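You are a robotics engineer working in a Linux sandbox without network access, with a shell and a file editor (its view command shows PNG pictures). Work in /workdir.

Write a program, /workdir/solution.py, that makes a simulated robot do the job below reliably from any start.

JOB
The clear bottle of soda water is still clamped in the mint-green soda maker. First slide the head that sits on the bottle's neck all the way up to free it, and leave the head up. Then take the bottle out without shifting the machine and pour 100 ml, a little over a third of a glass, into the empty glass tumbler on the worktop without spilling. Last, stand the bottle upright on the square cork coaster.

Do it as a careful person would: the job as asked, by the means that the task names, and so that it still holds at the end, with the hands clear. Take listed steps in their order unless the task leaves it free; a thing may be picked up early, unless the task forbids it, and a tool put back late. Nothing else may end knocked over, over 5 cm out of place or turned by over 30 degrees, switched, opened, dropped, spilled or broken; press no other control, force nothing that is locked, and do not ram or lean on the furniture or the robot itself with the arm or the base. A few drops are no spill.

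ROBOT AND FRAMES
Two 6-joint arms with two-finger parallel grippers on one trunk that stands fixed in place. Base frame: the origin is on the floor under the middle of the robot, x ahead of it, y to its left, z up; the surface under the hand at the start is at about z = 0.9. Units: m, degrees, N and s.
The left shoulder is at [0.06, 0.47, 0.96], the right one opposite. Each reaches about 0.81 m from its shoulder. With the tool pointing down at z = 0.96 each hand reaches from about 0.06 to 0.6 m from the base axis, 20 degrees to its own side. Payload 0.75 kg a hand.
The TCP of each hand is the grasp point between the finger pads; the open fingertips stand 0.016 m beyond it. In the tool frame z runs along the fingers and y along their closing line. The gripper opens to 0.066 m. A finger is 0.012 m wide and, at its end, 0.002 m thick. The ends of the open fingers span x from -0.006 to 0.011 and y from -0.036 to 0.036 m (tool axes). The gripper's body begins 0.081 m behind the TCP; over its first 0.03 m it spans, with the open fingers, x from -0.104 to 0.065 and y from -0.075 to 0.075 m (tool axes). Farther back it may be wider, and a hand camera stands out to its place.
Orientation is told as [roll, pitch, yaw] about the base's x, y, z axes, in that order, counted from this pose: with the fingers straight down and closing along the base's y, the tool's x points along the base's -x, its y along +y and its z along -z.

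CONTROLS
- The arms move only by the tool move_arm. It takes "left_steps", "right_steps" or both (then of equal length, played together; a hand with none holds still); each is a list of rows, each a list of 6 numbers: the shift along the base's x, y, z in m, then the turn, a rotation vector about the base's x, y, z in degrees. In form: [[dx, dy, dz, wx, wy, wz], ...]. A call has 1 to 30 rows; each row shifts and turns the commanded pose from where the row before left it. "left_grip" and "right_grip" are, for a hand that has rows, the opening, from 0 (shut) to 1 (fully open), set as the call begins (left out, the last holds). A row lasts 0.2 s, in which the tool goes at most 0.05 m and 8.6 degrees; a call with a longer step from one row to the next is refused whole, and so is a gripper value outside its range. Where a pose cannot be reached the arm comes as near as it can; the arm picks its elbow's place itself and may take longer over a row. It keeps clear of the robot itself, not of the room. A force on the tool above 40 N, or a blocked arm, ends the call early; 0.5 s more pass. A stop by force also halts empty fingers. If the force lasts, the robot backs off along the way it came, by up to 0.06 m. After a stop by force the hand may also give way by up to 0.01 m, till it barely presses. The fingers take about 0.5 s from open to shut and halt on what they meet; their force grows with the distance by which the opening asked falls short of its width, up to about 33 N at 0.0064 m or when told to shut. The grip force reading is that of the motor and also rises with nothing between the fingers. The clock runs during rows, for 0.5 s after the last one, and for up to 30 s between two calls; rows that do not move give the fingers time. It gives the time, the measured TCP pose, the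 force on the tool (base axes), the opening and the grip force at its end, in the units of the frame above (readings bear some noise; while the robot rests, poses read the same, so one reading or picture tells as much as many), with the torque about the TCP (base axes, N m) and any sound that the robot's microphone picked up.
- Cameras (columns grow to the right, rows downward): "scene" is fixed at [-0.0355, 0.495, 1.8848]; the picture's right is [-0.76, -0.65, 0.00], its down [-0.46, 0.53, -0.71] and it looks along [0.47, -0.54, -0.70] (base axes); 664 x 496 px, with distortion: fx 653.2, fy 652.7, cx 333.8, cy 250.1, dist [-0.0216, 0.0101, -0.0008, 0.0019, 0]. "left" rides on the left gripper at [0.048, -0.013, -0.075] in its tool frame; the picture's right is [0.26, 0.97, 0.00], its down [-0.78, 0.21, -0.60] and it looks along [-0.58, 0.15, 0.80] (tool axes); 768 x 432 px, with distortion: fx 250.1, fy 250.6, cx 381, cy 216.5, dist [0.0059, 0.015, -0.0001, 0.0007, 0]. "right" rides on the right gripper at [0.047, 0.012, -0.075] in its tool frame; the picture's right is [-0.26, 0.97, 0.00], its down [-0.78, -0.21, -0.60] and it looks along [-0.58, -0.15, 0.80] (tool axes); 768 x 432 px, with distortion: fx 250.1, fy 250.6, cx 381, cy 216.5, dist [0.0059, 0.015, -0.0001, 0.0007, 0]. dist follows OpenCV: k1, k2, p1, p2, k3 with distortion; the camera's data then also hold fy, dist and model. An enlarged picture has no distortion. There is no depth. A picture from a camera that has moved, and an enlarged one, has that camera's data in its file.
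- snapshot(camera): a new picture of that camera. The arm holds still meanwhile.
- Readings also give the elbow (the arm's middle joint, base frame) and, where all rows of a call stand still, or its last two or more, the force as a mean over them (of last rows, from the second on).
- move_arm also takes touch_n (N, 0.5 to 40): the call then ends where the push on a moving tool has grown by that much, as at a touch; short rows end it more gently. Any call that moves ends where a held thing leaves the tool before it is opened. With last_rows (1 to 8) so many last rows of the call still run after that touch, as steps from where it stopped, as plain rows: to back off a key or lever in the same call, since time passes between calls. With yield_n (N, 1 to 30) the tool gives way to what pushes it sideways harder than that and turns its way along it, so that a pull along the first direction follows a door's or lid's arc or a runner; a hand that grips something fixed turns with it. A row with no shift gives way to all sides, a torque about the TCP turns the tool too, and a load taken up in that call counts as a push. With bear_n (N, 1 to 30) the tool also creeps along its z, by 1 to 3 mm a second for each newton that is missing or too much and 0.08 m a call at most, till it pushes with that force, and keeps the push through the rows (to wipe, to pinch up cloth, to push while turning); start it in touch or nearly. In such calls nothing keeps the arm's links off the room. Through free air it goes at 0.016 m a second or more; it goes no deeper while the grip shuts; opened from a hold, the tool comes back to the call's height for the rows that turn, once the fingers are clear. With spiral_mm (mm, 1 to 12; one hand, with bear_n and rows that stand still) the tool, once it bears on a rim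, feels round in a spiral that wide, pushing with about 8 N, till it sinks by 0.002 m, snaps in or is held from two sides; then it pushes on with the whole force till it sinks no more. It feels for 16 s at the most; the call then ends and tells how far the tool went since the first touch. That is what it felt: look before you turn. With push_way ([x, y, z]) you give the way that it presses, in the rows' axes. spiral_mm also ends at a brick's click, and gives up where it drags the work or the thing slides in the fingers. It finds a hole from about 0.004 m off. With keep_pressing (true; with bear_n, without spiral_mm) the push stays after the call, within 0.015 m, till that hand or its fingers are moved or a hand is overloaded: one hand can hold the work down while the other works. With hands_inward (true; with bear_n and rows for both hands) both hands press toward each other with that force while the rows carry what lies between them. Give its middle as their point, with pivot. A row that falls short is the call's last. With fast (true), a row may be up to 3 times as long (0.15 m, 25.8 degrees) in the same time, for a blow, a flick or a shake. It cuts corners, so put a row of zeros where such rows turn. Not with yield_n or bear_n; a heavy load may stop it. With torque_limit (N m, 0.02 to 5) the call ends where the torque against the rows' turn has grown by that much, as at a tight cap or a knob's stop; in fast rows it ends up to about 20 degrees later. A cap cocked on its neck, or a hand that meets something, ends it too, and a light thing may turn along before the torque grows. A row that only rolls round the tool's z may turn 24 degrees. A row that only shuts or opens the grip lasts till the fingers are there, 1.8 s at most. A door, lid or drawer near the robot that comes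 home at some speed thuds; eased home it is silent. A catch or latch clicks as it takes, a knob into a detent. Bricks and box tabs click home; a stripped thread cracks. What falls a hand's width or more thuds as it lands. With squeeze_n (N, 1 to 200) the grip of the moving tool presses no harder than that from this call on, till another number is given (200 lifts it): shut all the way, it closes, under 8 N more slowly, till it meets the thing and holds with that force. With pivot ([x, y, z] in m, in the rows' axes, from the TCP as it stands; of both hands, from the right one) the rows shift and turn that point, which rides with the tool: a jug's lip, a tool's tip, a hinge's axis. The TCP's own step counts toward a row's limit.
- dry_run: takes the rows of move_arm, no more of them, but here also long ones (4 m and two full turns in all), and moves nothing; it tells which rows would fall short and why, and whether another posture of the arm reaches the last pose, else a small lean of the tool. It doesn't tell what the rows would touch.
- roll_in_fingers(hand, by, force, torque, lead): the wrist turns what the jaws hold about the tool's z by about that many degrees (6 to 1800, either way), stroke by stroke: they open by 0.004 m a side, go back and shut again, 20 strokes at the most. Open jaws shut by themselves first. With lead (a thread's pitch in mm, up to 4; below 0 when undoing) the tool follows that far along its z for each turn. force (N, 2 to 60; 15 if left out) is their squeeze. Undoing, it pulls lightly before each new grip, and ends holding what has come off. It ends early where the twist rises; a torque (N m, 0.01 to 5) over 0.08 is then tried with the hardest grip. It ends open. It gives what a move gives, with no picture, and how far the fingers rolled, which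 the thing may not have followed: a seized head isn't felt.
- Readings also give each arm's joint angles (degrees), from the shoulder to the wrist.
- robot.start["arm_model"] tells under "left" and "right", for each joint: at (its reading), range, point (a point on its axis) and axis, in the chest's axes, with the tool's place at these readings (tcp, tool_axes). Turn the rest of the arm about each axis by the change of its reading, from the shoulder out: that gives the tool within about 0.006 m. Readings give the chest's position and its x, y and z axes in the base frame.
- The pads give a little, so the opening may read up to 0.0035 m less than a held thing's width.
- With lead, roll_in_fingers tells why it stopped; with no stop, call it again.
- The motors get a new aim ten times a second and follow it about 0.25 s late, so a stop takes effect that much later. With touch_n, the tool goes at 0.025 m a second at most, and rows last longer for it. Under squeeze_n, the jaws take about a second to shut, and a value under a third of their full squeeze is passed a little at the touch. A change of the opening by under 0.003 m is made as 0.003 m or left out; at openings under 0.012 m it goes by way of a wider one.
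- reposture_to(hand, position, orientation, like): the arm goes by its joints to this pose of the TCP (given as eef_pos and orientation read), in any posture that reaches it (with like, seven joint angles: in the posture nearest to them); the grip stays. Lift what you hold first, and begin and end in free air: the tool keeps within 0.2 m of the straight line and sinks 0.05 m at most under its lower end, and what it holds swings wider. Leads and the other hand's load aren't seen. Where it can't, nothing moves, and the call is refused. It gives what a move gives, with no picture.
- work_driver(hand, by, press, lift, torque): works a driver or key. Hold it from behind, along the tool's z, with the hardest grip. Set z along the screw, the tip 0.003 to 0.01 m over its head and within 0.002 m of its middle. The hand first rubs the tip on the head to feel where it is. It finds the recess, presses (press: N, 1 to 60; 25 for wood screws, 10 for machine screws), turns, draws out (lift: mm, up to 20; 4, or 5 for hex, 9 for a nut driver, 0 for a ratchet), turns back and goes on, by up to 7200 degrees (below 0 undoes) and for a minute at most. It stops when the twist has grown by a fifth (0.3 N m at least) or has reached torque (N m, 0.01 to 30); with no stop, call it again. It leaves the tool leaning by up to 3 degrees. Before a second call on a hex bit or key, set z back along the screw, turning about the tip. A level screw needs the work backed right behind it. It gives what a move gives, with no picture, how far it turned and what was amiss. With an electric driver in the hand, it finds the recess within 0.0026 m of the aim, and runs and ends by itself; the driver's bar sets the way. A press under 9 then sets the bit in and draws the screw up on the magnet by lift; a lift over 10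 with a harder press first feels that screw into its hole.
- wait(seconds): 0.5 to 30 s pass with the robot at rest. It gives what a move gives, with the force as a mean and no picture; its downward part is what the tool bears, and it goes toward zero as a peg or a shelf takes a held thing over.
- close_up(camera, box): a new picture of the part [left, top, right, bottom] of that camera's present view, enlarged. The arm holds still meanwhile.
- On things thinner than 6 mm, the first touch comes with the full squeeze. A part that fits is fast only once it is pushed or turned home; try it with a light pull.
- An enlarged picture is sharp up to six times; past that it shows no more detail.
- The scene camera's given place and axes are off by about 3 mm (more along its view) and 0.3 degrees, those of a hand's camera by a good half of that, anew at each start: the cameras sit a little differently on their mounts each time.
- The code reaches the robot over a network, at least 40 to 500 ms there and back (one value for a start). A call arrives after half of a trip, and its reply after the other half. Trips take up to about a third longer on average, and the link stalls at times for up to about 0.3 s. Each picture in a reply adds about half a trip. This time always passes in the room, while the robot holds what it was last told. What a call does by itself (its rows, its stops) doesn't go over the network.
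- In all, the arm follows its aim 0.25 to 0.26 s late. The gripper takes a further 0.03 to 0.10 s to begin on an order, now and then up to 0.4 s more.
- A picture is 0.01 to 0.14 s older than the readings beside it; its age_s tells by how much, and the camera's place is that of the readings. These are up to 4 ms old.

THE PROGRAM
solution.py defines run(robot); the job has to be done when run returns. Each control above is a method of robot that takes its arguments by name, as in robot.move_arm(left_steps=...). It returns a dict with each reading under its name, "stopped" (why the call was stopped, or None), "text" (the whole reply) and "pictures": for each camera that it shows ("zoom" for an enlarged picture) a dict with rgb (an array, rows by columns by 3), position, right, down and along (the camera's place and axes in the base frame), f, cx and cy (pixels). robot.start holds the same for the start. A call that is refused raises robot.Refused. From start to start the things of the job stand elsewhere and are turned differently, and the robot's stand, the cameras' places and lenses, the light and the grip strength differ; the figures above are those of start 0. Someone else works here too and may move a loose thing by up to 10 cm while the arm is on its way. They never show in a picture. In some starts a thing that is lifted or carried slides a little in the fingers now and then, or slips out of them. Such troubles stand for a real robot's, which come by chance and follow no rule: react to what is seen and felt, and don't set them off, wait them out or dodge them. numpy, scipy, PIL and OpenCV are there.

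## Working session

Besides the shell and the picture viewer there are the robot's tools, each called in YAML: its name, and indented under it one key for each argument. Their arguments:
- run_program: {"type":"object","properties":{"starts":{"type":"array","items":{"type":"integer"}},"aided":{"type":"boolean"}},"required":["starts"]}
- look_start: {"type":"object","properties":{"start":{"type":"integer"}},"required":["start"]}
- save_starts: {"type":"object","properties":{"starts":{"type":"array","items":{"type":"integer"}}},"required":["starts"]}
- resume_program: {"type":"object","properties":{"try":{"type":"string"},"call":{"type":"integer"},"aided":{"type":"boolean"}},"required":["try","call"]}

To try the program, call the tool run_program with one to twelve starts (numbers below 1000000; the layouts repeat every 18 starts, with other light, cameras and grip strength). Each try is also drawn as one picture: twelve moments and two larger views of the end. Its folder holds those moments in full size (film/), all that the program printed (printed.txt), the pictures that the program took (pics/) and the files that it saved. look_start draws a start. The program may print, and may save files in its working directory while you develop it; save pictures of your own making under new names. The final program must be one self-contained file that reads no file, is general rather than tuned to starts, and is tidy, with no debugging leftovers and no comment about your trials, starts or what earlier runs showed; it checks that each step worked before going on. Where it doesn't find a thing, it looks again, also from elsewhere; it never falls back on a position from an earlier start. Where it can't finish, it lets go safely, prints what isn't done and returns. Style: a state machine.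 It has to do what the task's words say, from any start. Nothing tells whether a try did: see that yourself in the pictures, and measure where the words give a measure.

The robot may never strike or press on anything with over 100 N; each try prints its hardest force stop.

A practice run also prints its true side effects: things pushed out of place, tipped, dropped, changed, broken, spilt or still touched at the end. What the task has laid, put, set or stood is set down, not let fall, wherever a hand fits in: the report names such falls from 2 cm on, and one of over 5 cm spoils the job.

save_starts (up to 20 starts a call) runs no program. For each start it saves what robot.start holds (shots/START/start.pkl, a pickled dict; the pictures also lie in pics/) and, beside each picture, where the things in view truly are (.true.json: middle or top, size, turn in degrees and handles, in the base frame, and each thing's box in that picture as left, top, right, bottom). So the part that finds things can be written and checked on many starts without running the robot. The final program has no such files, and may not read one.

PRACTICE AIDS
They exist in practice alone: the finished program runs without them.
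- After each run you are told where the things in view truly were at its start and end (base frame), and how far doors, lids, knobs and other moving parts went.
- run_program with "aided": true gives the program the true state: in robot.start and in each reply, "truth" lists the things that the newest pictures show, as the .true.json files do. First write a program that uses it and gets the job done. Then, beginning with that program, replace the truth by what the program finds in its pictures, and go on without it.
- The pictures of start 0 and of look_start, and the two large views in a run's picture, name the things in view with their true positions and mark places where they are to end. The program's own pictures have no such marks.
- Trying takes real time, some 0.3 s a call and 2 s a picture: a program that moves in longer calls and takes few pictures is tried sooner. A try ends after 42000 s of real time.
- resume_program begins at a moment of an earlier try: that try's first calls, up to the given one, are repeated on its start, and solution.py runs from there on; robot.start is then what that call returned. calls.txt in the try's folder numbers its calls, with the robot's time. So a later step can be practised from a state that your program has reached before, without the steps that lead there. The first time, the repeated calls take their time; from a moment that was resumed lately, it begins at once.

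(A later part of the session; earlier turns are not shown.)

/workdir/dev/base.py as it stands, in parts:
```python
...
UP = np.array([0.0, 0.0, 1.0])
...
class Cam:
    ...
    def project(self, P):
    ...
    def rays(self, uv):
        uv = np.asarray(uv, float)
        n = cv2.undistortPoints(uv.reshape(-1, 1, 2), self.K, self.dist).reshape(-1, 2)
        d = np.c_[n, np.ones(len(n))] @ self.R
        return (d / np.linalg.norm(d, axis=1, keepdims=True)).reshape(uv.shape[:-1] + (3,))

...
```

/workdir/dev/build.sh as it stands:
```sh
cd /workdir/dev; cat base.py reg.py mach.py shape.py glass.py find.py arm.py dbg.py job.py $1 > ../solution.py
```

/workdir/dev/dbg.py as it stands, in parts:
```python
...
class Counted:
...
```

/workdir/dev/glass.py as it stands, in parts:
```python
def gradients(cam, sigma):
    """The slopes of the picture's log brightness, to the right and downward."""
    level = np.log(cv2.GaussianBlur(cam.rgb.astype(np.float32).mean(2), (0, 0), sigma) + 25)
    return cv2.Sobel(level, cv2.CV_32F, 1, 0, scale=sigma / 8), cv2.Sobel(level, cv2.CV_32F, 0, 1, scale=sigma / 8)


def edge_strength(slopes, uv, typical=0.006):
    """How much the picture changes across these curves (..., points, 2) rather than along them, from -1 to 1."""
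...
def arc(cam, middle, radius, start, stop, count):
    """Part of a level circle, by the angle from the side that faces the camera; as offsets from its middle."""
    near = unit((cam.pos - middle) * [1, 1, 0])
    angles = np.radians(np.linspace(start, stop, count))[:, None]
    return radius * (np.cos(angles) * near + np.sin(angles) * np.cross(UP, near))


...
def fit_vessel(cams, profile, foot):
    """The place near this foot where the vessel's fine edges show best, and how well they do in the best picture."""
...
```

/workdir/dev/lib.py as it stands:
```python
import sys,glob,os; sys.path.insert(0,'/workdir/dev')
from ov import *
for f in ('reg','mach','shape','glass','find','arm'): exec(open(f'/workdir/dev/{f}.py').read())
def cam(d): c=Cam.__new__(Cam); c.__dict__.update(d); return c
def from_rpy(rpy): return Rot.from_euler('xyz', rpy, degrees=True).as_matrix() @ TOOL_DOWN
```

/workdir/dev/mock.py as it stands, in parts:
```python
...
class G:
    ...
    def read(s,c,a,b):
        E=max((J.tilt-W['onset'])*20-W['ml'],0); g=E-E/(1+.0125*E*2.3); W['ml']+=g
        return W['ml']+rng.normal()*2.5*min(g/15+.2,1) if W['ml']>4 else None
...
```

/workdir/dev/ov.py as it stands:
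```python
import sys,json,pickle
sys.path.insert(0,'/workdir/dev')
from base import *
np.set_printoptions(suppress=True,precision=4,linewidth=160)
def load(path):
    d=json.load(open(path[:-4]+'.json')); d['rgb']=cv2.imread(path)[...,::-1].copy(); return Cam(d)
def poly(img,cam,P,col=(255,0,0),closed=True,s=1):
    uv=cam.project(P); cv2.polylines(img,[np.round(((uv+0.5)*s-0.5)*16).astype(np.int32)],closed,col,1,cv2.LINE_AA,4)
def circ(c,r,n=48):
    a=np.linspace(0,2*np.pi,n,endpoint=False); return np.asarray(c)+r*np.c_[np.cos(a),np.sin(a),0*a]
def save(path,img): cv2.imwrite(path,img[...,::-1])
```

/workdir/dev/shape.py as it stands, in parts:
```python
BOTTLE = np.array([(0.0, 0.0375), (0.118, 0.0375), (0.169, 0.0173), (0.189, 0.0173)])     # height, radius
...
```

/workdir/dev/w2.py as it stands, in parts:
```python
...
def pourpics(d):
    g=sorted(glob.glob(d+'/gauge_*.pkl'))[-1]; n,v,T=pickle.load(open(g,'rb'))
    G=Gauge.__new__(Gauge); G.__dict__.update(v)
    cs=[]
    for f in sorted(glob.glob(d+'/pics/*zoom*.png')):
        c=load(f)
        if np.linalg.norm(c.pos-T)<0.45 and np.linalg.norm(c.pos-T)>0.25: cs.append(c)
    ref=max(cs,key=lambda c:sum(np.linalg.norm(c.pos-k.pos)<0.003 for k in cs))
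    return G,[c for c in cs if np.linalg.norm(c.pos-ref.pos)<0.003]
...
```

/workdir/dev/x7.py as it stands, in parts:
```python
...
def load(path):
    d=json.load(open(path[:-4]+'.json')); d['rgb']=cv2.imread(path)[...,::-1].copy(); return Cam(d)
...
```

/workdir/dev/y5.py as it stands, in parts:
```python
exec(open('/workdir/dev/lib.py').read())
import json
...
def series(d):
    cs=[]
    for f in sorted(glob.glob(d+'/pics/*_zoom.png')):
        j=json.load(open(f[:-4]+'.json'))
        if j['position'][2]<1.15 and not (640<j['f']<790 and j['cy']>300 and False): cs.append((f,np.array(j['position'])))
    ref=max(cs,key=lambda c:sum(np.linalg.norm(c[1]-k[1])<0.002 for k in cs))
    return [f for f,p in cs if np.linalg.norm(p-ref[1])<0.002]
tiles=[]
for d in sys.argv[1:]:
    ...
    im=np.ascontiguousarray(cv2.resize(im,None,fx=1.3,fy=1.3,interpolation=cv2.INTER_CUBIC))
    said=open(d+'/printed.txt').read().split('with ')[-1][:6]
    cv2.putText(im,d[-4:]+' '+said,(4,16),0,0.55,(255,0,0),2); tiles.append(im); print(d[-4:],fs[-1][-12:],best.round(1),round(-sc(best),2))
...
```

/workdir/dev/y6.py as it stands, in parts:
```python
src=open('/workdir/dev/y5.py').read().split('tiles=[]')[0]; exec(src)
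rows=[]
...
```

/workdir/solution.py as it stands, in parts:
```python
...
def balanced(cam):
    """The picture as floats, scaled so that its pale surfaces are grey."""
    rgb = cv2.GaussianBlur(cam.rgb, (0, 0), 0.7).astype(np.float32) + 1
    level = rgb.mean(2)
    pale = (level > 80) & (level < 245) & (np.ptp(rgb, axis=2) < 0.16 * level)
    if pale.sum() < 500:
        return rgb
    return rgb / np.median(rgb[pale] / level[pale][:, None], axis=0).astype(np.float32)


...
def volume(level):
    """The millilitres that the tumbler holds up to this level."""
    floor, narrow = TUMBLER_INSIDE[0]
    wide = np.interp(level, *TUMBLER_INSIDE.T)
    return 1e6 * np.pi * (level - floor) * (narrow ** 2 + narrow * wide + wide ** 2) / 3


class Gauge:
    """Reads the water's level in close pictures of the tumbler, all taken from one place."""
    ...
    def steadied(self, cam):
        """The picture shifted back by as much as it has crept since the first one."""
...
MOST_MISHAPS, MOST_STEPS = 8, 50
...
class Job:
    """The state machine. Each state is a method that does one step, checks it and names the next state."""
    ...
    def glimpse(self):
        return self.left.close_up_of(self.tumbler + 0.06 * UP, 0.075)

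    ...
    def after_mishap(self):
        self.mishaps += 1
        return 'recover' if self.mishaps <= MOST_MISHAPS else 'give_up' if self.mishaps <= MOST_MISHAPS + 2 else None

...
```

```bash
cd /workdir && cat > dev/y7.py <<'E'
exec(open('/workdir/dev/lib.py').read())
import json
def note(*a): pass
def bottle_in(c):
    h,w=c.rgb.shape[:2]; ray=c.rays(np.array([w/2,h/2.])); p=c.pos+ray*(0.95-c.pos[2])/ray[2]; p[2]=0.9
    return fit_vessel([c],BOTTLE,p)
def level(c,foot):
    L=np.arange(0.01,0.12,0.00025); halves=np.array([arc(c,foot,1,-70,70,60),arc(c,foot,1,110,250,60)])
    uv=c.project(foot+L[:,None,None,None]*UP+0.036*halves)
    e=np.mean([edge_strength(gradients(c,s),uv,0.008).mean(2) for s in (1.2,2)],axis=0)
    t=(e+maximum_filter1d(e,9,axis=0)).sum(1)/2; return L[t.argmax()],t.max(),e
for d in sys.argv[1:]:
    out=[]
    for f in sorted(glob.glob(d+'/pics/*_zoom.png')):
        j=json.load(open(f[:-4]+'.json'))
        if j['position'][2]<1.5: continue
        c=load(f); foot,q=bottle_in(c)
        if q>0.42:
            l,t,e=level(c,foot); out.append(f"{f[-12:-9]} {foot[:2].round(3)} q{q:.2f} L={l*1000:.1f} ({t:.2f})")
    print(d[-4:],open(d+'/printed.txt').read().split('with ')[-1][:6],'\n   '+'\n   '.join(out))
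E
python3 dev/y7.py runs/040_start20*
```

```text
2012 107 ml 
   092 [ 0.424 -0.047] q0.45 L=66.3 (1.55)
   097 [ 0.424 -0.046] q0.45 L=67.0 (1.53)
   157 [ 0.457 -0.211] q0.57 L=39.8 (1.62)
   159 [ 0.457 -0.211] q0.60 L=39.8 (1.60)
2013 105 ml 
   213 [ 0.413 -0.189] q0.62 L=40.3 (1.63)
   215 [ 0.413 -0.19 ] q0.61 L=39.5 (1.64)
2014 100 ml 
   099 [ 0.417 -0.092] q0.48 L=66.3 (1.74)
   103 [ 0.416 -0.091] q0.50 L=67.0 (1.67)
   168 [ 0.514 -0.292] q0.61 L=38.5 (1.74)
   170 [ 0.514 -0.292] q0.61 L=38.8 (1.72)
   179 [ 0.515 -0.292] q0.63 L=38.8 (1.68)
2015 102 ml 
   087 [ 0.356 -0.008] q0.50 L=62.8 (1.30)
   092 [ 0.356 -0.006] q0.46 L=65.8 (1.18)
   159 [ 0.385 -0.337] q0.42 L=37.3 (1.41)
   166 [ 0.376 -0.321] q0.53 L=40.3 (1.52)
   168 [ 0.376 -0.321] q0.52 L=40.0 (1.52)
2016 99 ml  
   092 [ 0.36  -0.006] q0.49 L=66.8 (1.65)
   096 [ 0.36  -0.006] q0.47 L=66.5 (1.60)
   161 [ 0.459 -0.352] q0.63 L=41.8 (1.61)
   163 [ 0.459 -0.352] q0.63 L=41.5 (1.61)
2017 98 ml  
   091 [ 0.369 -0.013] q0.56 L=65.3 (1.51)
   095 [ 0.369 -0.013] q0.52 L=66.3 (1.44)
   161 [ 0.453 -0.237] q0.50 L=42.5 (1.67)
   163 [ 0.453 -0.237] q0.51 L=41.5 (1.67)
   172 [ 0.453 -0.237] q0.56 L=41.8 (1.68)
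2018 100 ml 
   098 [ 0.37  -0.049] q0.58 L=65.8 (1.49)
   104 [ 0.371 -0.051] q0.53 L=63.3 (1.35)
   173 [ 0.386 -0.265] q0.47 L=41.3 (1.47)
   175 [ 0.386 -0.265] q0.49 L=41.3 (1.49)
   184 [ 0.386 -0.265] q0.44 L=41.3 (1.50)
2019 96 ml  
   161 [ 0.48  -0.123] q0.49 L=37.5 (1.70)
   169 [ 0.468 -0.104] q0.52 L=42.0 (1.67)
   171 [ 0.467 -0.105] q0.53 L=42.3 (1.72)
2020 96 ml  
   100 [ 0.378 -0.006] q0.46 L=63.5 (1.58)
   157 [ 0.467 -0.242] q0.45 L=39.5 (1.49)
   165 [ 0.454 -0.223] q0.58 L=43.0 (1.63)
   167 [ 0.454 -0.223] q0.58 L=43.0 (1.67)
2021 105 ml 
   168 [ 0.367 -0.224] q0.46 L=37.0 (1.36)
   176 [ 0.358 -0.212] q0.58 L=39.0 (1.40)
   178 [ 0.358 -0.212] q0.58 L=39.0 (1.40)
   187 [ 0.357 -0.211] q0.56 L=39.8 (1.34)
2022 99 ml  
   134 [0.42  0.121] q0.56 L=66.3 (1.27)
   137 [0.422 0.119] q0.56 L=61.0 (1.23)
   209 [ 0.495 -0.136] q0.55 L=42.3 (1.74)
   211 [ 0.496 -0.137] q0.53 L=41.3 (1.76)
2023 95 ml  
   100 [ 0.418 -0.004] q0.51 L=66.8 (1.39)
   105 [ 0.418 -0.004] q0.49 L=66.8 (1.41)
   166 [ 0.475 -0.214] q0.45 L=42.5 (1.65)
   168 [ 0.475 -0.214] q0.45 L=42.5 (1.65)
```

```bash
cd /workdir
cat > dev/e12.py <<'E'
G={}
def keep_gauge(job,gauge):
    G['g']=gauge; pickle.dump((job.robot.n,vars(gauge),job.tumbler),open(f'gauge_{job.robot.n}.pkl','wb'))
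def run(robot):
    job,state=Job(Counted(robot)),'survey'
    steps=0
    while state is not None and not job.filled:
        steps+=1; note('==',state,'call',job.robot.n)
        try:
            state = getattr(job, state if steps <= MOST_STEPS else 'give_up')()
        except (Halt, robot.Refused) as mishap:
            print(f'{state}: {mishap}'); note('!!',state,mishap)
            state = job.after_mishap()
    print('gauge at rest',round(job.poured,1))
    if job.filled:
        g=G['g']; t=0
        for w in (0,5,5,10,10,15,15):
            if w: job.robot.wait(seconds=w)
            t+=w; c=g.steadied(job.glimpse()); cv2.imwrite(f'watch_{t:02d}.png',c.rgb[...,::-1])
            v=g.read(c,40,170); print(t,v and round(v,1),end='; ')
E
sh dev/build.sh e12.py && python3 -c "import ast;ast.parse(open('/workdir/solution.py').read())" && head -12 solution.py; cat dev/head.py | head -20
```

```text
import copy
import itertools
import cv2
import numpy as np
from scipy.ndimage import map_coordinates, maximum_filter1d
from scipy.optimize import least_squares, minimize
from scipy.spatial.transform import Rotation as Rot

UP = np.array([0.0, 0.0, 1.0])
TOOL_DOWN = np.diag([-1.0, 1.0, -1.0])


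"""Free the soda maker's bottle, pour 100 ml from it into the tumbler and stand it on the coaster.

The job is a state machine (class Job):
survey -> raise_head -> check_head -> take_out -> park -> pick_up -> aim -> pour -> stand -> check.
A step that fails leads to recover and is taken up again from there; too many of them lead to give_up.
Lengths are in metres and angles in degrees. A pose is a pair of a position and a matrix of the tool's axes.
"""
```

run_program:
  starts: [2012,2022,2020,2014]
  aided: true

```text
start 2012: the program ran to its end; ended at 290 s after 134 calls; force stops 0; side effects: soda bottle is still touched; picture: runs/041_start2012/film.png
truly, at the start (base frame, m): soda maker head middle [0.561, 0.2, 1.139], slid to 0.055 (shut 0.0, open 0.055); soda bottle middle [0.561, 0.215, 1.01], turned 90.0 degrees; tumbler middle [0.412, 0.068, 0.95], turned 95.0 degrees; cork coaster middle [0.451, -0.21, 0.902], turned 139.0 degrees; kitchen scale tare button middle [0.424, 0.305, 0.919], slid to -0.0 (shut 0.0, open 0.002); kitchen scale middle [0.51, 0.36, 0.909], turned -90.0 degrees; stand mixer beater middle [0.6, 0.75, 1.031], turned to 0.0 degrees (shut 0.0, open 180.0); sandwich press switch middle [0.579, -0.71, 0.928], turned to -7.0 degrees (shut -7.0, open 7.0); mixer bowl middle [0.6, 0.732, 1.016], turned -90.0 degrees; sandwich press plate middle [0.693, -0.6, 0.993], turned to -0.0 degrees (shut 0.0, open 100.0)
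truly, at the end (base frame, m): soda maker head middle [0.562, 0.201, 1.194], slid to 0.0 (shut 0.0, open 0.055); soda bottle middle [0.411, -0.037, 1.025], turned 51.0 degrees; tumbler middle [0.412, 0.068, 0.95], turned 95.0 degrees; cork coaster middle [0.451, -0.21, 0.902], turned 139.0 degrees; soda maker middle [0.562, 0.166, 1.065], turned -180.0 degrees; kitchen scale tare button middle [0.424, 0.306, 0.919], slid to -0.0 (shut 0.0, open 0.002); soda gas button middle [0.562, 0.101, 1.234], slid to -0.0 (shut 0.0, open 0.003); slow cooker heat dial middle [0.593, -0.15, 0.952], turned to 210.0 degrees (shut 210.0, open 0.0); slow cooker lid middle [0.723, -0.15, 1.105], turned -90.0 degrees; kitchen scale middle [0.51, 0.361, 0.909], turned -90.0 degrees; slow cooker middle [0.723, -0.15, 0.99], turned -90.0 degrees; napkin drawer middle [0.548, 0.14, 0.749], slid to 0.0 (shut 0.0, open 0.35)
truly, parts that move: soda maker head slides from 0 (shut) to 55 (open) mm: 55 at the start, -0 to 55 on the way, 0 at the end; kitchen scale tare button slides from 0 (shut) to 2 (open) mm: -0 at the start, -0 to -0 on the way, -0 at the end; stand mixer beater turns from 0 (shut) to 180 (open) degrees: 0 at the start, 0 to 0 on the way, 0 at the end; sandwich press switch turns from -7 (shut) to 7 (open) degrees: -7 at the start, -7 to -7 on the way, -7 at the end; sandwich press plate turns from 0 (shut) to 100 (open) degrees: -0 at the start, -0 to -0 on the way, -0 at the end; soda gas button slides from 0 (shut) to 3 (open) mm: -0 at the start, -0 to -0 on the way, -0 at the end; slow cooker heat dial turns from 210 (shut) to 0 (open) degrees: 210 at the start, 210 to 210 on the way, 210 at the end; napkin drawer slides from 0 (shut) to 350 (open) mm: 0 at the start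, 0 to 0 on the way, 0 at the end
gauge at rest 98.5
0 98.5; 5 97.9; 10 98.5; 20 97.9; 30 97.9; 45 98.5; 60 98.5;

start 2022: the program ran to its end; ended at 305 s after 143 calls; force stops 0; side effects: soda bottle is still touched; picture: runs/041_start2022/film.png
truly, at the start (base frame, m): soda maker head middle [0.561, 0.25, 1.139], slid to 0.055 (shut 0.0, open 0.055); soda bottle middle [0.561, 0.265, 1.01], turned 90.0 degrees; tumbler middle [0.431, 0.015, 0.95], turned -2.0 degrees; cork coaster middle [0.486, -0.134, 0.902], turned 55.0 degrees; kitchen scale tare button middle [0.424, 0.355, 0.919], slid to -0.0 (shut 0.0, open 0.002); kitchen scale middle [0.51, 0.41, 0.909], turned -90.0 degrees; sandwich press switch middle [0.579, -0.66, 0.928], turned to -7.0 degrees (shut -7.0, open 7.0); soda gas button middle [0.561, 0.15, 1.234], slid to -0.0 (shut 0.0, open 0.003); soda maker middle [0.561, 0.215, 1.065], turned -180.0 degrees; sandwich press plate middle [0.693, -0.55, 0.993], turned to -0.0 degrees (shut 0.0, open 100.0)
truly, at the end (base frame, m): soda maker head middle [0.562, 0.252, 1.194], slid to 0.0 (shut 0.0, open 0.055); soda bottle middle [0.432, -0.092, 1.023], turned 42.0 degrees; tumbler middle [0.431, 0.015, 0.95], turned -2.0 degrees; cork coaster middle [0.486, -0.134, 0.902], turned 55.0 degrees; slow cooker heat dial middle [0.593, -0.1, 0.952], turned to 210.0 degrees (shut 210.0, open 0.0); soda maker middle [0.562, 0.217, 1.065], turned -180.0 degrees; slow cooker lid middle [0.723, -0.1, 1.105], turned -90.0 degrees; kitchen scale tare button middle [0.424, 0.357, 0.919], slid to -0.0 (shut 0.0, open 0.002); soda gas button middle [0.562, 0.152, 1.234], slid to -0.0 (shut 0.0, open 0.003); slow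 cooker middle [0.723, -0.1, 0.99], turned -90.0 degrees; napkin drawer middle [0.548, 0.19, 0.749], slid to 0.0 (shut 0.0, open 0.35); kitchen scale middle [0.51, 0.412, 0.909], turned -90.0 degrees
truly, parts that move: soda maker head slides from 0 (shut) to 55 (open) mm: 55 at the start, -0 to 55 on the way, 0 at the end; kitchen scale tare button slides from 0 (shut) to 2 (open) mm: -0 at the start, -0 to -0 on the way, -0 at the end; sandwich press switch turns from -7 (shut) to 7 (open) degrees: -7 at the start, -7 to -7 on the way, -7 at the end; soda gas button slides from 0 (shut) to 3 (open) mm: -0 at the start, -0 to -0 on the way, -0 at the end; sandwich press plate turns from 0 (shut) to 100 (open) degrees: -0 at the start, -0 to -0 on the way, -0 at the end; slow cooker heat dial turns from 210 (shut) to 0 (open) degrees: 210 at the start, 210 to 210 on the way, 210 at the end; napkin drawer slides from 0 (shut) to 350 (open) mm: 0 at the start, 0 to 0 on the way, 0 at the end; essence cupboard door turns from 0 (shut) to 100 (open) degrees: 0 at the start, 0 to 0 on the way, 0 at the end
gauge at rest 101.0
0 99.7; 5 99.7; 10 99.7; 20 99.7; 30 100.3; 45 100.3; 60 100.3;

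start 2020: the program ran to its end; ended at 318 s after 141 calls; force stops 0; side effects: soda bottle is still touched; picture: runs/041_start2020/film.png
truly, at the start (base frame, m): soda maker head middle [0.511, 0.15, 1.139], slid to 0.055 (shut 0.0, open 0.055); soda bottle middle [0.511, 0.165, 1.01], turned 90.0 degrees; tumbler middle [0.467, -0.088, 0.95], turned -101.0 degrees; cork coaster middle [0.447, -0.219, 0.902], turned 129.0 degrees; kitchen scale tare button middle [0.374, 0.255, 0.919], slid to -0.0 (shut 0.0, open 0.002); kitchen scale middle [0.46, 0.31, 0.909], turned -90.0 degrees; stand mixer beater middle [0.55, 0.7, 1.031], turned to 0.0 degrees (shut 0.0, open 180.0); mixer bowl middle [0.55, 0.682, 1.016], turned -90.0 degrees; stand mixer head middle [0.631, 0.7, 1.186], turned to -0.0 degrees (shut 0.0, open 50.0); slow cooker heat dial middle [0.543, -0.2, 0.952], turned to 210.0 degrees (shut 210.0, open 0.0); sandwich press plate middle [0.643, -0.65, 0.993], turned to -0.0 degrees (shut 0.0, open 100.0)
truly, at the end (base frame, m): soda maker head middle [0.514, 0.154, 1.194], slid to 0.0 (shut 0.0, open 0.055); soda bottle middle [0.467, -0.196, 1.024], turned 50.0 degrees; tumbler middle [0.467, -0.088, 0.95], turned -101.0 degrees; cork coaster middle [0.447, -0.219, 0.902], turned 129.0 degrees; slow cooker heat dial middle [0.543, -0.2, 0.952], turned to 210.0 degrees (shut 210.0, open 0.0); slow cooker lid middle [0.673, -0.2, 1.105], turned -90.0 degrees; soda maker middle [0.514, 0.119, 1.065], turned -179.0 degrees; slow cooker middle [0.673, -0.2, 0.99], turned -90.0 degrees; kitchen scale tare button middle [0.375, 0.257, 0.919], slid to -0.0 (shut 0.0, open 0.002); soda gas button middle [0.515, 0.054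, 1.234], slid to -0.0 (shut 0.0, open 0.003); napkin drawer middle [0.498, 0.09, 0.749], slid to 0.0 (shut 0.0, open 0.35); kitchen scale middle [0.46, 0.313, 0.909], turned -89.0 degrees; slow cooker plug middle [0.886, -0.3, 1.101], turned -90.0 degrees; slow cooker cord middle [0.856, -0.274, 0.953]; slow cooker wall switch middle [0.887, -0.331, 1.126], turned to 18.0 degrees (shut 0.0, open 18.0)
truly, parts that move: soda maker head slides from 0 (shut) to 55 (open) mm: 55 at the start, -0 to 55 on the way, 0 at the end; kitchen scale tare button slides from 0 (shut) to 2 (open) mm: -0 at the start, -0 to -0 on the way, -0 at the end; stand mixer beater turns from 0 (shut) to 180 (open) degrees: 0 at the start, 0 to 0 on the way, 0 at the end; stand mixer head turns from 0 (shut) to 50 (open) degrees: -0 at the start, -0 to -0 on the way, -0 at the end; slow cooker heat dial turns from 210 (shut) to 0 (open) degrees: 210 at the start, 210 to 210 on the way, 210 at the end; sandwich press plate turns from 0 (shut) to 100 (open) degrees: -0 at the start, -0 to -0 on the way, -0 at the end; soda gas button slides from 0 (shut) to 3 (open) mm: -0 at the start, -0 to -0 on the way, -0 at the end; napkin drawer slides from 0 (shut) to 350 (open) mm: 0 at the start, 0 to 0 on the way, 0 at the end
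gauge at rest 97.9
0 99.7; 5 99.7; 10 100.3; 20 100.3; 30 100.3; 45 100.3; 60 101.0;

start 2014: the program ran to its end; ended at 313 s after 139 calls; force stops 0; side effects: soda bottle is still touched; picture: runs/041_start2014/film.png
truly, at the start (base frame, m): soda maker head middle [0.561, 0.15, 1.139], slid to 0.055 (shut 0.0, open 0.055); soda bottle middle [0.561, 0.165, 1.01], turned 90.0 degrees; tumbler middle [0.443, 0.007, 0.95], turned -106.0 degrees; cork coaster middle [0.513, -0.292, 0.902], turned -167.0 degrees; kitchen scale middle [0.51, 0.31, 0.909], turned -90.0 degrees; stand mixer beater middle [0.6, 0.7, 1.031], turned to 0.0 degrees (shut 0.0, open 180.0); mixer bowl middle [0.6, 0.682, 1.016], turned -90.0 degrees; stand mixer head middle [0.681, 0.7, 1.186], turned to -0.0 degrees (shut 0.0, open 50.0); slow cooker heat dial middle [0.593, -0.2, 0.952], turned to 210.0 degrees (shut 210.0, open 0.0)
truly, at the end (base frame, m): soda maker head middle [0.562, 0.151, 1.194], slid to 0.0 (shut 0.0, open 0.055); soda bottle middle [0.444, -0.102, 1.025], turned 58.0 degrees; tumbler middle [0.443, 0.007, 0.95], turned -106.0 degrees; cork coaster middle [0.513, -0.292, 0.902], turned -167.0 degrees; soda maker middle [0.562, 0.116, 1.065], turned -180.0 degrees; kitchen scale tare button middle [0.424, 0.255, 0.919], slid to -0.0 (shut 0.0, open 0.002); soda gas button middle [0.562, 0.051, 1.234], slid to -0.0 (shut 0.0, open 0.003); slow cooker heat dial middle [0.593, -0.2, 0.952], turned to 210.0 degrees (shut 210.0, open 0.0); slow cooker lid middle [0.723, -0.2, 1.105], turned -90.0 degrees; kitchen scale middle [0.51, 0.311, 0.909], turned -90.0 degrees; slow cooker middle [0.723, -0.2, 0.99], turned -90.0 degrees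; napkin drawer middle [0.548, 0.09, 0.749], slid to 0.0 (shut 0.0, open 0.35)
truly, parts that move: soda maker head slides from 0 (shut) to 55 (open) mm: 55 at the start, -0 to 55 on the way, 0 at the end; stand mixer beater turns from 0 (shut) to 180 (open) degrees: 0 at the start, 0 to 0 on the way, 0 at the end; stand mixer head turns from 0 (shut) to 50 (open) degrees: -0 at the start, -0 to -0 on the way, -0 at the end; slow cooker heat dial turns from 210 (shut) to 0 (open) degrees: 210 at the start, 210 to 210 on the way, 210 at the end; soda gas button slides from 0 (shut) to 3 (open) mm: -0 at the start, -0 to -0 on the way, -0 at the end; kitchen scale tare button slides from 0 (shut) to 2 (open) mm: -0 at the start, -0 to -0 on the way, -0 at the end; napkin drawer slides from 0 (shut) to 350 (open) mm: 0 at the start, 0 to 0 on the way, 0 at the end
gauge at rest 95.4
0 96.6; 5 96.6; 10 96.6; 20 96.6; 30 96.6; 45 97.2; 60 97.2;
```

```bash
cd /workdir && cp dev/sol_040.py solution.py && cat > dev/y8.py <<'E'
exec(open('/workdir/dev/lib.py').read())
rows=[]
for d in sys.argv[1:]:
    n,g,t=pickle.load(open(sorted(glob.glob(d+'/gauge_*.pkl'))[-1],'rb')); V=volume(Gauge.LEVELS); row=[]
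    x0,y0=g['surfaces'][np.abs(V-100).argmin()].reshape(-1,2).mean(0).astype(int)
    for f in sorted(glob.glob(d+'/watch_*.png')):
        if f[-6:-4] in('45',): continue
        im=cv2.imread(f)
        for ml,col in ((85,(0,140,255)),(100,(0,0,255)),(115,(0,140,255))):
            uv=g['surfaces'][np.abs(V-ml).argmin()][0][26:34]; cv2.polylines(im,[uv.round().astype(np.int32)],False,col,1)
        im=np.ascontiguousarray(cv2.resize(np.pad(im,((200,200),(200,200),(0,0)))[y0+200-70:y0+200+150,x0+200-110:x0+200+110],None,fx=1.3,fy=1.3,interpolation=cv2.INTER_CUBIC))
        cv2.putText(im,d[-4:]+' +'+f[-6:-4]+'s',(4,16),0,0.55,(0,0,255),2); row.append(im)
    rows.append(np.hstack(row))
cv2.imwrite('/workdir/y8.png',np.vstack(rows)); print('ok')
E
python3 dev/y8.py runs/041_start20*
```

```text
ok
```

View /workdir/y8.png

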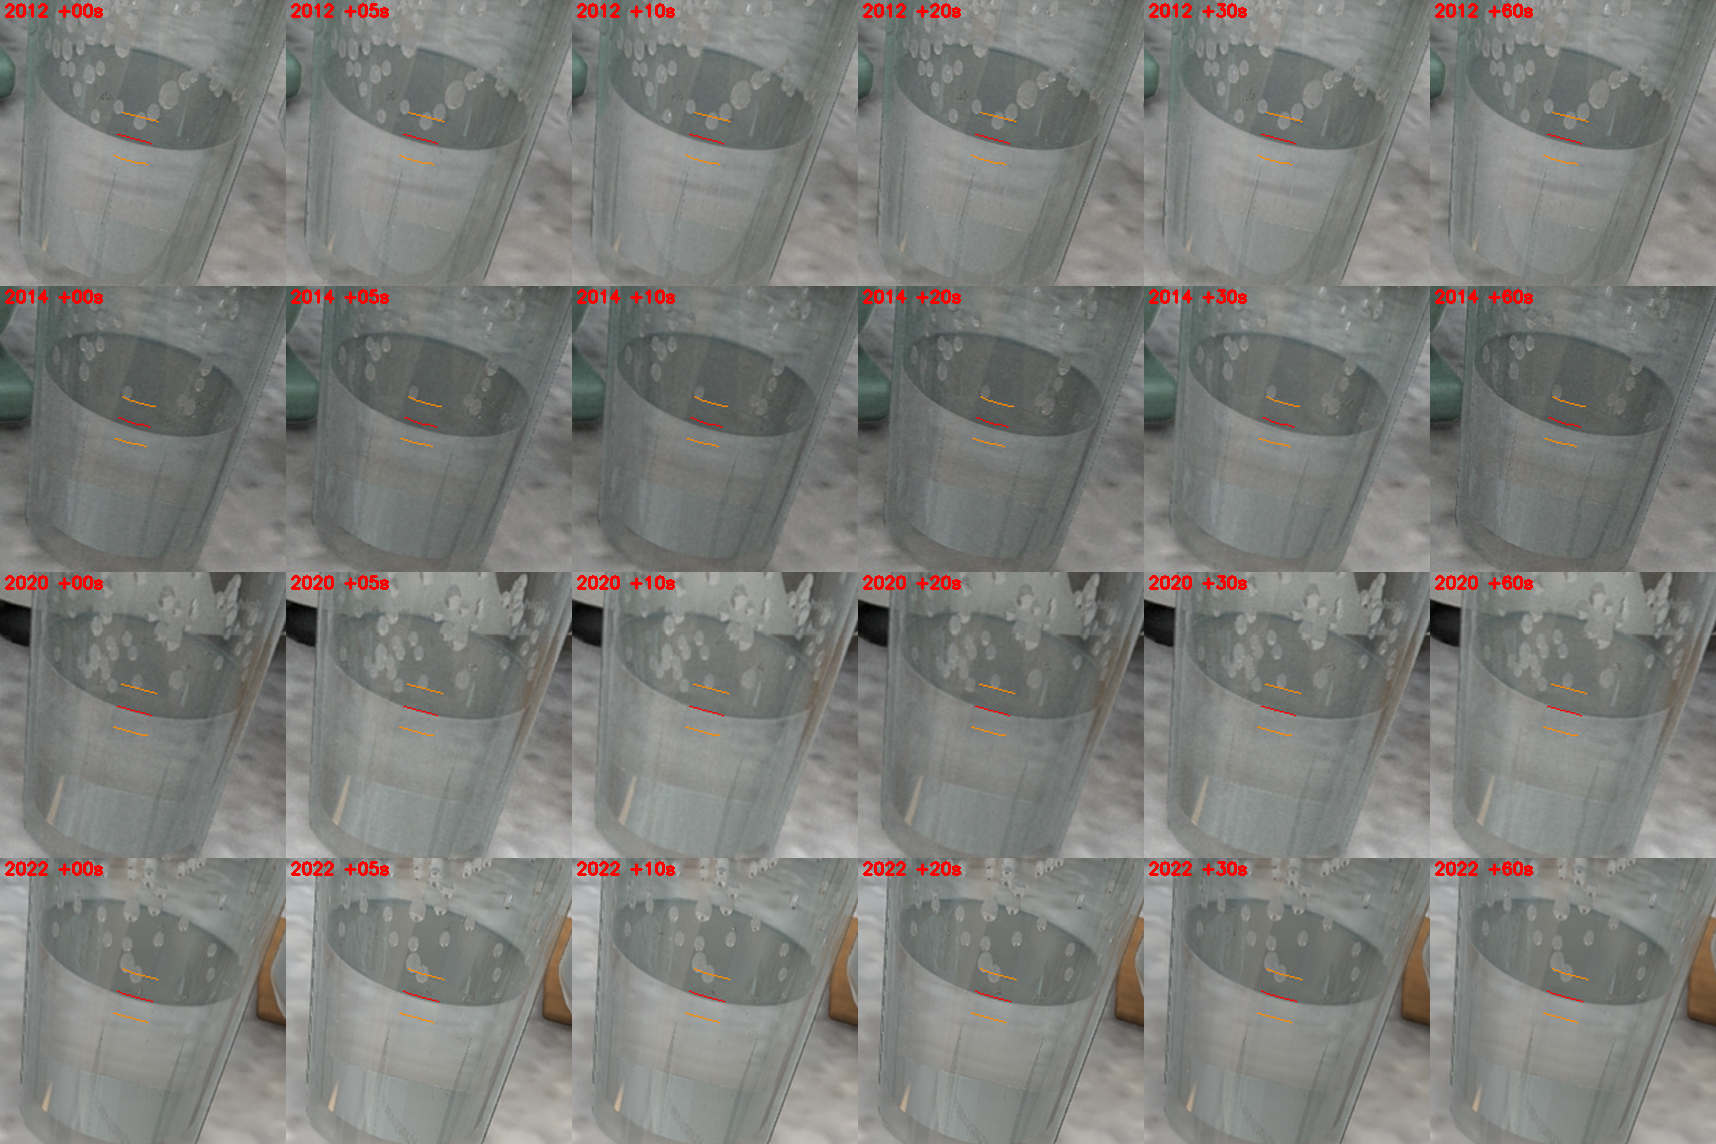

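```bash
cd /workdir && cat > dev/y9.py <<'E'
src=open('/workdir/dev/y5.py').read().split('tiles=[]')[0]; exec(src)
rows=[]
for d in sys.argv[1:]:
    n,g,t=pickle.load(open(sorted(glob.glob(d+'/gauge_*.pkl'))[-1],'rb')); V=volume(Gauge.LEVELS); row=[]
    x0,y0=g['surfaces'][np.abs(V-100).argmin()].reshape(-1,2).mean(0).astype(int)
    fs=series(d)[-12:-6]
    for f,name in zip(fs,['pour','pour','pour','pour','at rest','upright']):
        im=cv2.imread(f)
        for ml,col in ((85,(0,140,255)),(100,(0,0,255)),(115,(0,140,255))):
            uv=g['surfaces'][np.abs(V-ml).argmin()][0][26:34]; cv2.polylines(im,[uv.round().astype(np.int32)],False,col,1)
        im=np.ascontiguousarray(cv2.resize(np.pad(im,((200,200),(200,200),(0,0)))[y0+200-70:y0+200+150,x0+200-110:x0+200+110],None,fx=1.3,fy=1.3,interpolation=cv2.INTER_CUBIC))
        cv2.putText(im,d[-4:]+' '+name+' '+f[-12:-9],(4,16),0,0.55,(0,0,255),2); row.append(im)
    rows.append(np.hstack(row))
cv2.imwrite('/workdir/y9.png',np.vstack(rows)); print('ok')
E
python3 dev/y9.py runs/041_start20*; for s in 2012 2014 2020 2022; do echo $s; grep -E "^(tilt |at rest)" runs/041_start$s/log.txt | cut -c1-60 | tail -7; done
```

```text
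ok
2012
tilt 87.00 seen None poured 0.0: t=203.7 p=[0.4106 0.0502 1.
tilt 89.50 seen 22.3 poured 22.3: t=206.5 p=[0.4096 0.0511 1
tilt 91.26 seen 53.0 poured 53.0: t=208.4 p=[0.4105 0.0501 1
tilt 92.39 seen 77.7 poured 77.7: t=210.4 p=[0.4105 0.0501 1
tilt 92.58 seen 91.7 poured 91.7: t=212.2 p=[0.4105 0.0501 1
tilt 92.58 seen 98.5 poured 98.5: t=214.0 p=[0.4106 0.0503 1
at rest 98.5: t=217.6 p=[0.4096 0.051  1.0388] q=[ 74.  45. 
2014
tilt 84.50 seen None poured 0.0: t=223.0 p=[ 0.4379 -0.0081 
tilt 87.00 seen None poured 0.0: t=226.0 p=[ 0.4378 -0.0083 
tilt 89.50 seen 34.9 poured 34.9: t=229.1 p=[ 0.4379 -0.0084
tilt 90.84 seen 61.7 poured 61.7: t=231.4 p=[ 0.438  -0.0082
tilt 91.70 seen 85.0 poured 85.0: t=233.4 p=[ 0.438  -0.0081
tilt 91.70 seen 96.0 poured 96.0: t=235.4 p=[ 0.438  -0.0079
at rest 95.4: t=239.2 p=[ 0.4381 -0.0082  1.0449] q=[ 70.  3
2020
tilt 87.00 seen None poured 0.0: t=226.6 p=[ 0.4702 -0.1082 
tilt 89.50 seen 20.1 poured 20.1: t=229.8 p=[ 0.4703 -0.108 
tilt 91.33 seen 51.9 poured 51.9: t=232.2 p=[ 0.4703 -0.108 
tilt 92.48 seen 78.3 poured 78.3: t=234.5 p=[ 0.4703 -0.1082
tilt 92.59 seen 89.8 poured 89.8: t=236.6 p=[ 0.4705 -0.108 
tilt 92.67 seen 97.9 poured 97.9: t=238.8 p=[ 0.4705 -0.108 
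at rest 97.9: t=242.8 p=[ 0.4707 -0.1077  1.0445] q=[ 59.  2
2022
tilt 87.00 seen None poured 0.0: t=217.6 p=[ 0.4284 -0.0074 
tilt 89.50 seen 14.2 poured 14.2: t=220.4 p=[ 0.428  -0.008 
tilt 91.53 seen 49.6 poured 49.6: t=223.2 p=[ 0.4281 -0.0081
tilt 92.66 seen 70.5 poured 70.5: t=225.2 p=[ 0.4281 -0.0086
tilt 93.31 seen 89.2 poured 89.2: t=227.1 p=[ 0.4281 -0.0081
tilt 93.31 seen 101.0 poured 101.0: t=228.8 p=[ 0.4282 -0.00
at rest 101.0: t=232.4 p=[ 0.4281 -0.0077  1.0549] q=[ 70.  
```

View /workdir/y9.png

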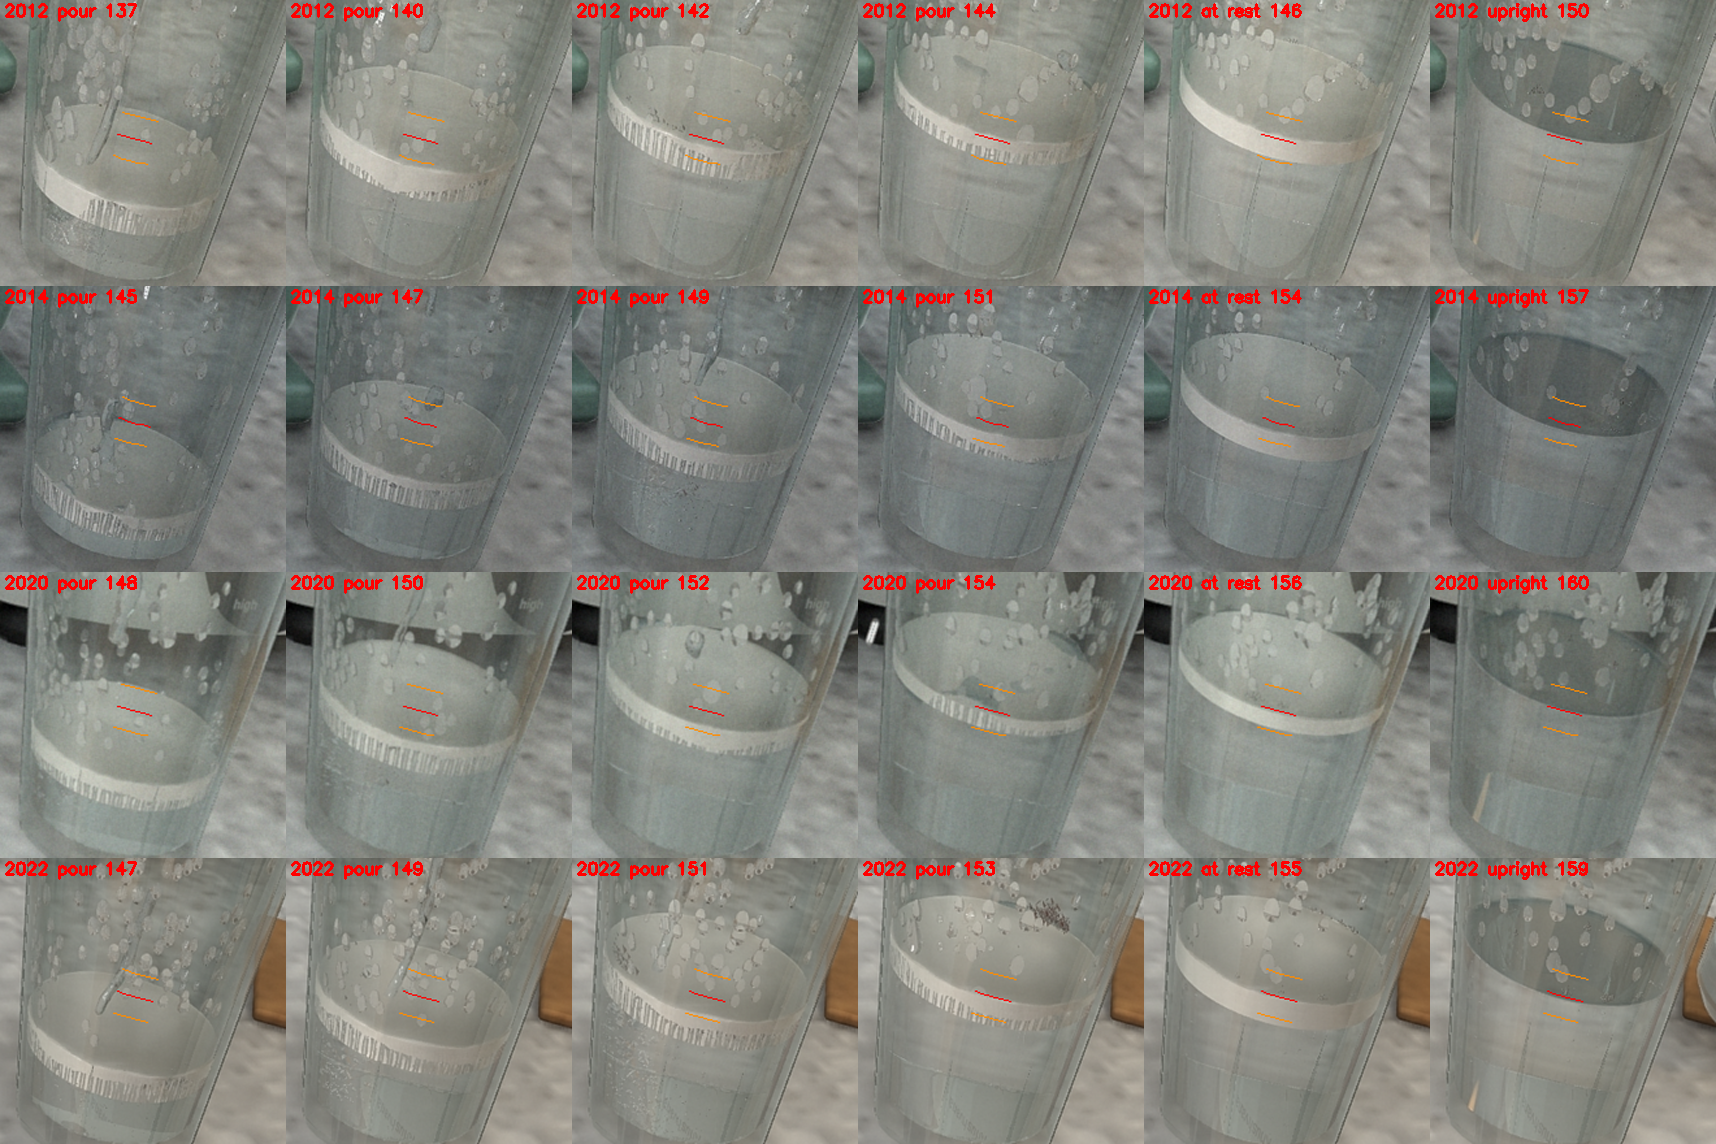

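```bash
cd /workdir; python3 dev/final.py; cmp solution.py dev/sol_040.py && cmp solution.py runs/040_start2012/solution.py && echo same; wc -l solution.py; grep -nE "open\(|pickle|note\(|log\(arm|truth|imwrite|imread" solution.py; grep -nE "#" solution.py | cut -c1-150; grep -n "print(" solution.py
```

```text
unused def run
undefined set() lines 1557 longest 132
same
1557 solution.py
228:# The soda maker's rounded boxes, from the foot of the bottle's axis; y runs from the column to the handle.
364:BOTTLE = np.array([(0.0, 0.0375), (0.118, 0.0375), (0.169, 0.0173), (0.189, 0.0173)])     # height, radius
368:LIP = 0.013                 # by how much the mouth stands above the TCP; more, and the fingers wedge on the shoulder
370:GRIP_SHORT = 0.005          # by how much the TCP stays short of the neck's axis, where the fingers are narrow
371:BOTTLE_WEIGHT = 3.2         # N
372:SEAT_HEIGHT = 0.016         # of the bottle's foot in the machine
373:RING_HEIGHT = 0.026         # of the ring round that seat
417:        self.seen = False       # whether its mouth showed when it was gripped
418:        self.gap = gap          # of the fingers at that time
527:    DRIFT = 24      # pixels by which the picture may creep
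691:    STIFFNESS = np.array([3.2, 3.2, 6.0, 2.0, 2.5, 1.0])    # N m for each degree that a joint is off its aim
692:    DRAG = np.array([0.15, 0.45, 0.28, 0.24, 0.22, 0.25])   # degrees by which an unloaded joint trails its aim
693:    SAG = np.array([0.0, 0.17, 0.13, 0.4, 0.3, 0.0])        # degrees for each N m of the arm's own weight
699:        self.errors = np.zeros(15)          # joint offsets (6), base shift, camera shift, camera turn
701:        self.trim = np.zeros((2, 6))        # learnt lead of each joint, going down and going up
702:        self.way = np.zeros(6)              # in which direction each joint last moved
703:        self.load = 0.0                     # N, downward
704:        self.load_place = np.zeros(3)       # where it acts, in the tool frame
715:    # Where the hand truly is
765:    # Moving
901:PORTION = 100.0             # ml
902:FIRST_TILT = 72.0           # degrees; no water runs yet, and from here on the wrist alone tilts the bottle
903:LAST_TILT = 105.0           # degrees; the bottle is empty
904:YIELD = 20.0                # ml that leave the bottle for each degree of tilt
905:LEAST_LIP = {'left': 0.007, 'right': 0.009}      # how far the mouth has to stand above the TCP, to carry and to pour
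906:WORKTOP_EDGE = -0.205       # in the machine's frame
929:        self.bottle = None                  # its foot, while it stands outside the machine
930:        self.holder = self.hold = None      # the arm that has the bottle, and how
931:        self.azimuth = 0.0                  # of the hand that pours
934:        self.felt = None                    # how far the left finger felt the head rise
938:    # Looking
1011:    # Planning
1144:    # Handling the head and the bottle
1310:    # States
1545:        print('Not done: ' + '; '.join(missing) + '.' if missing else f'Done, with {self.poured:.0f} ml in the tumbler.')
1555:            print(f'{state}: {mishap}')
```

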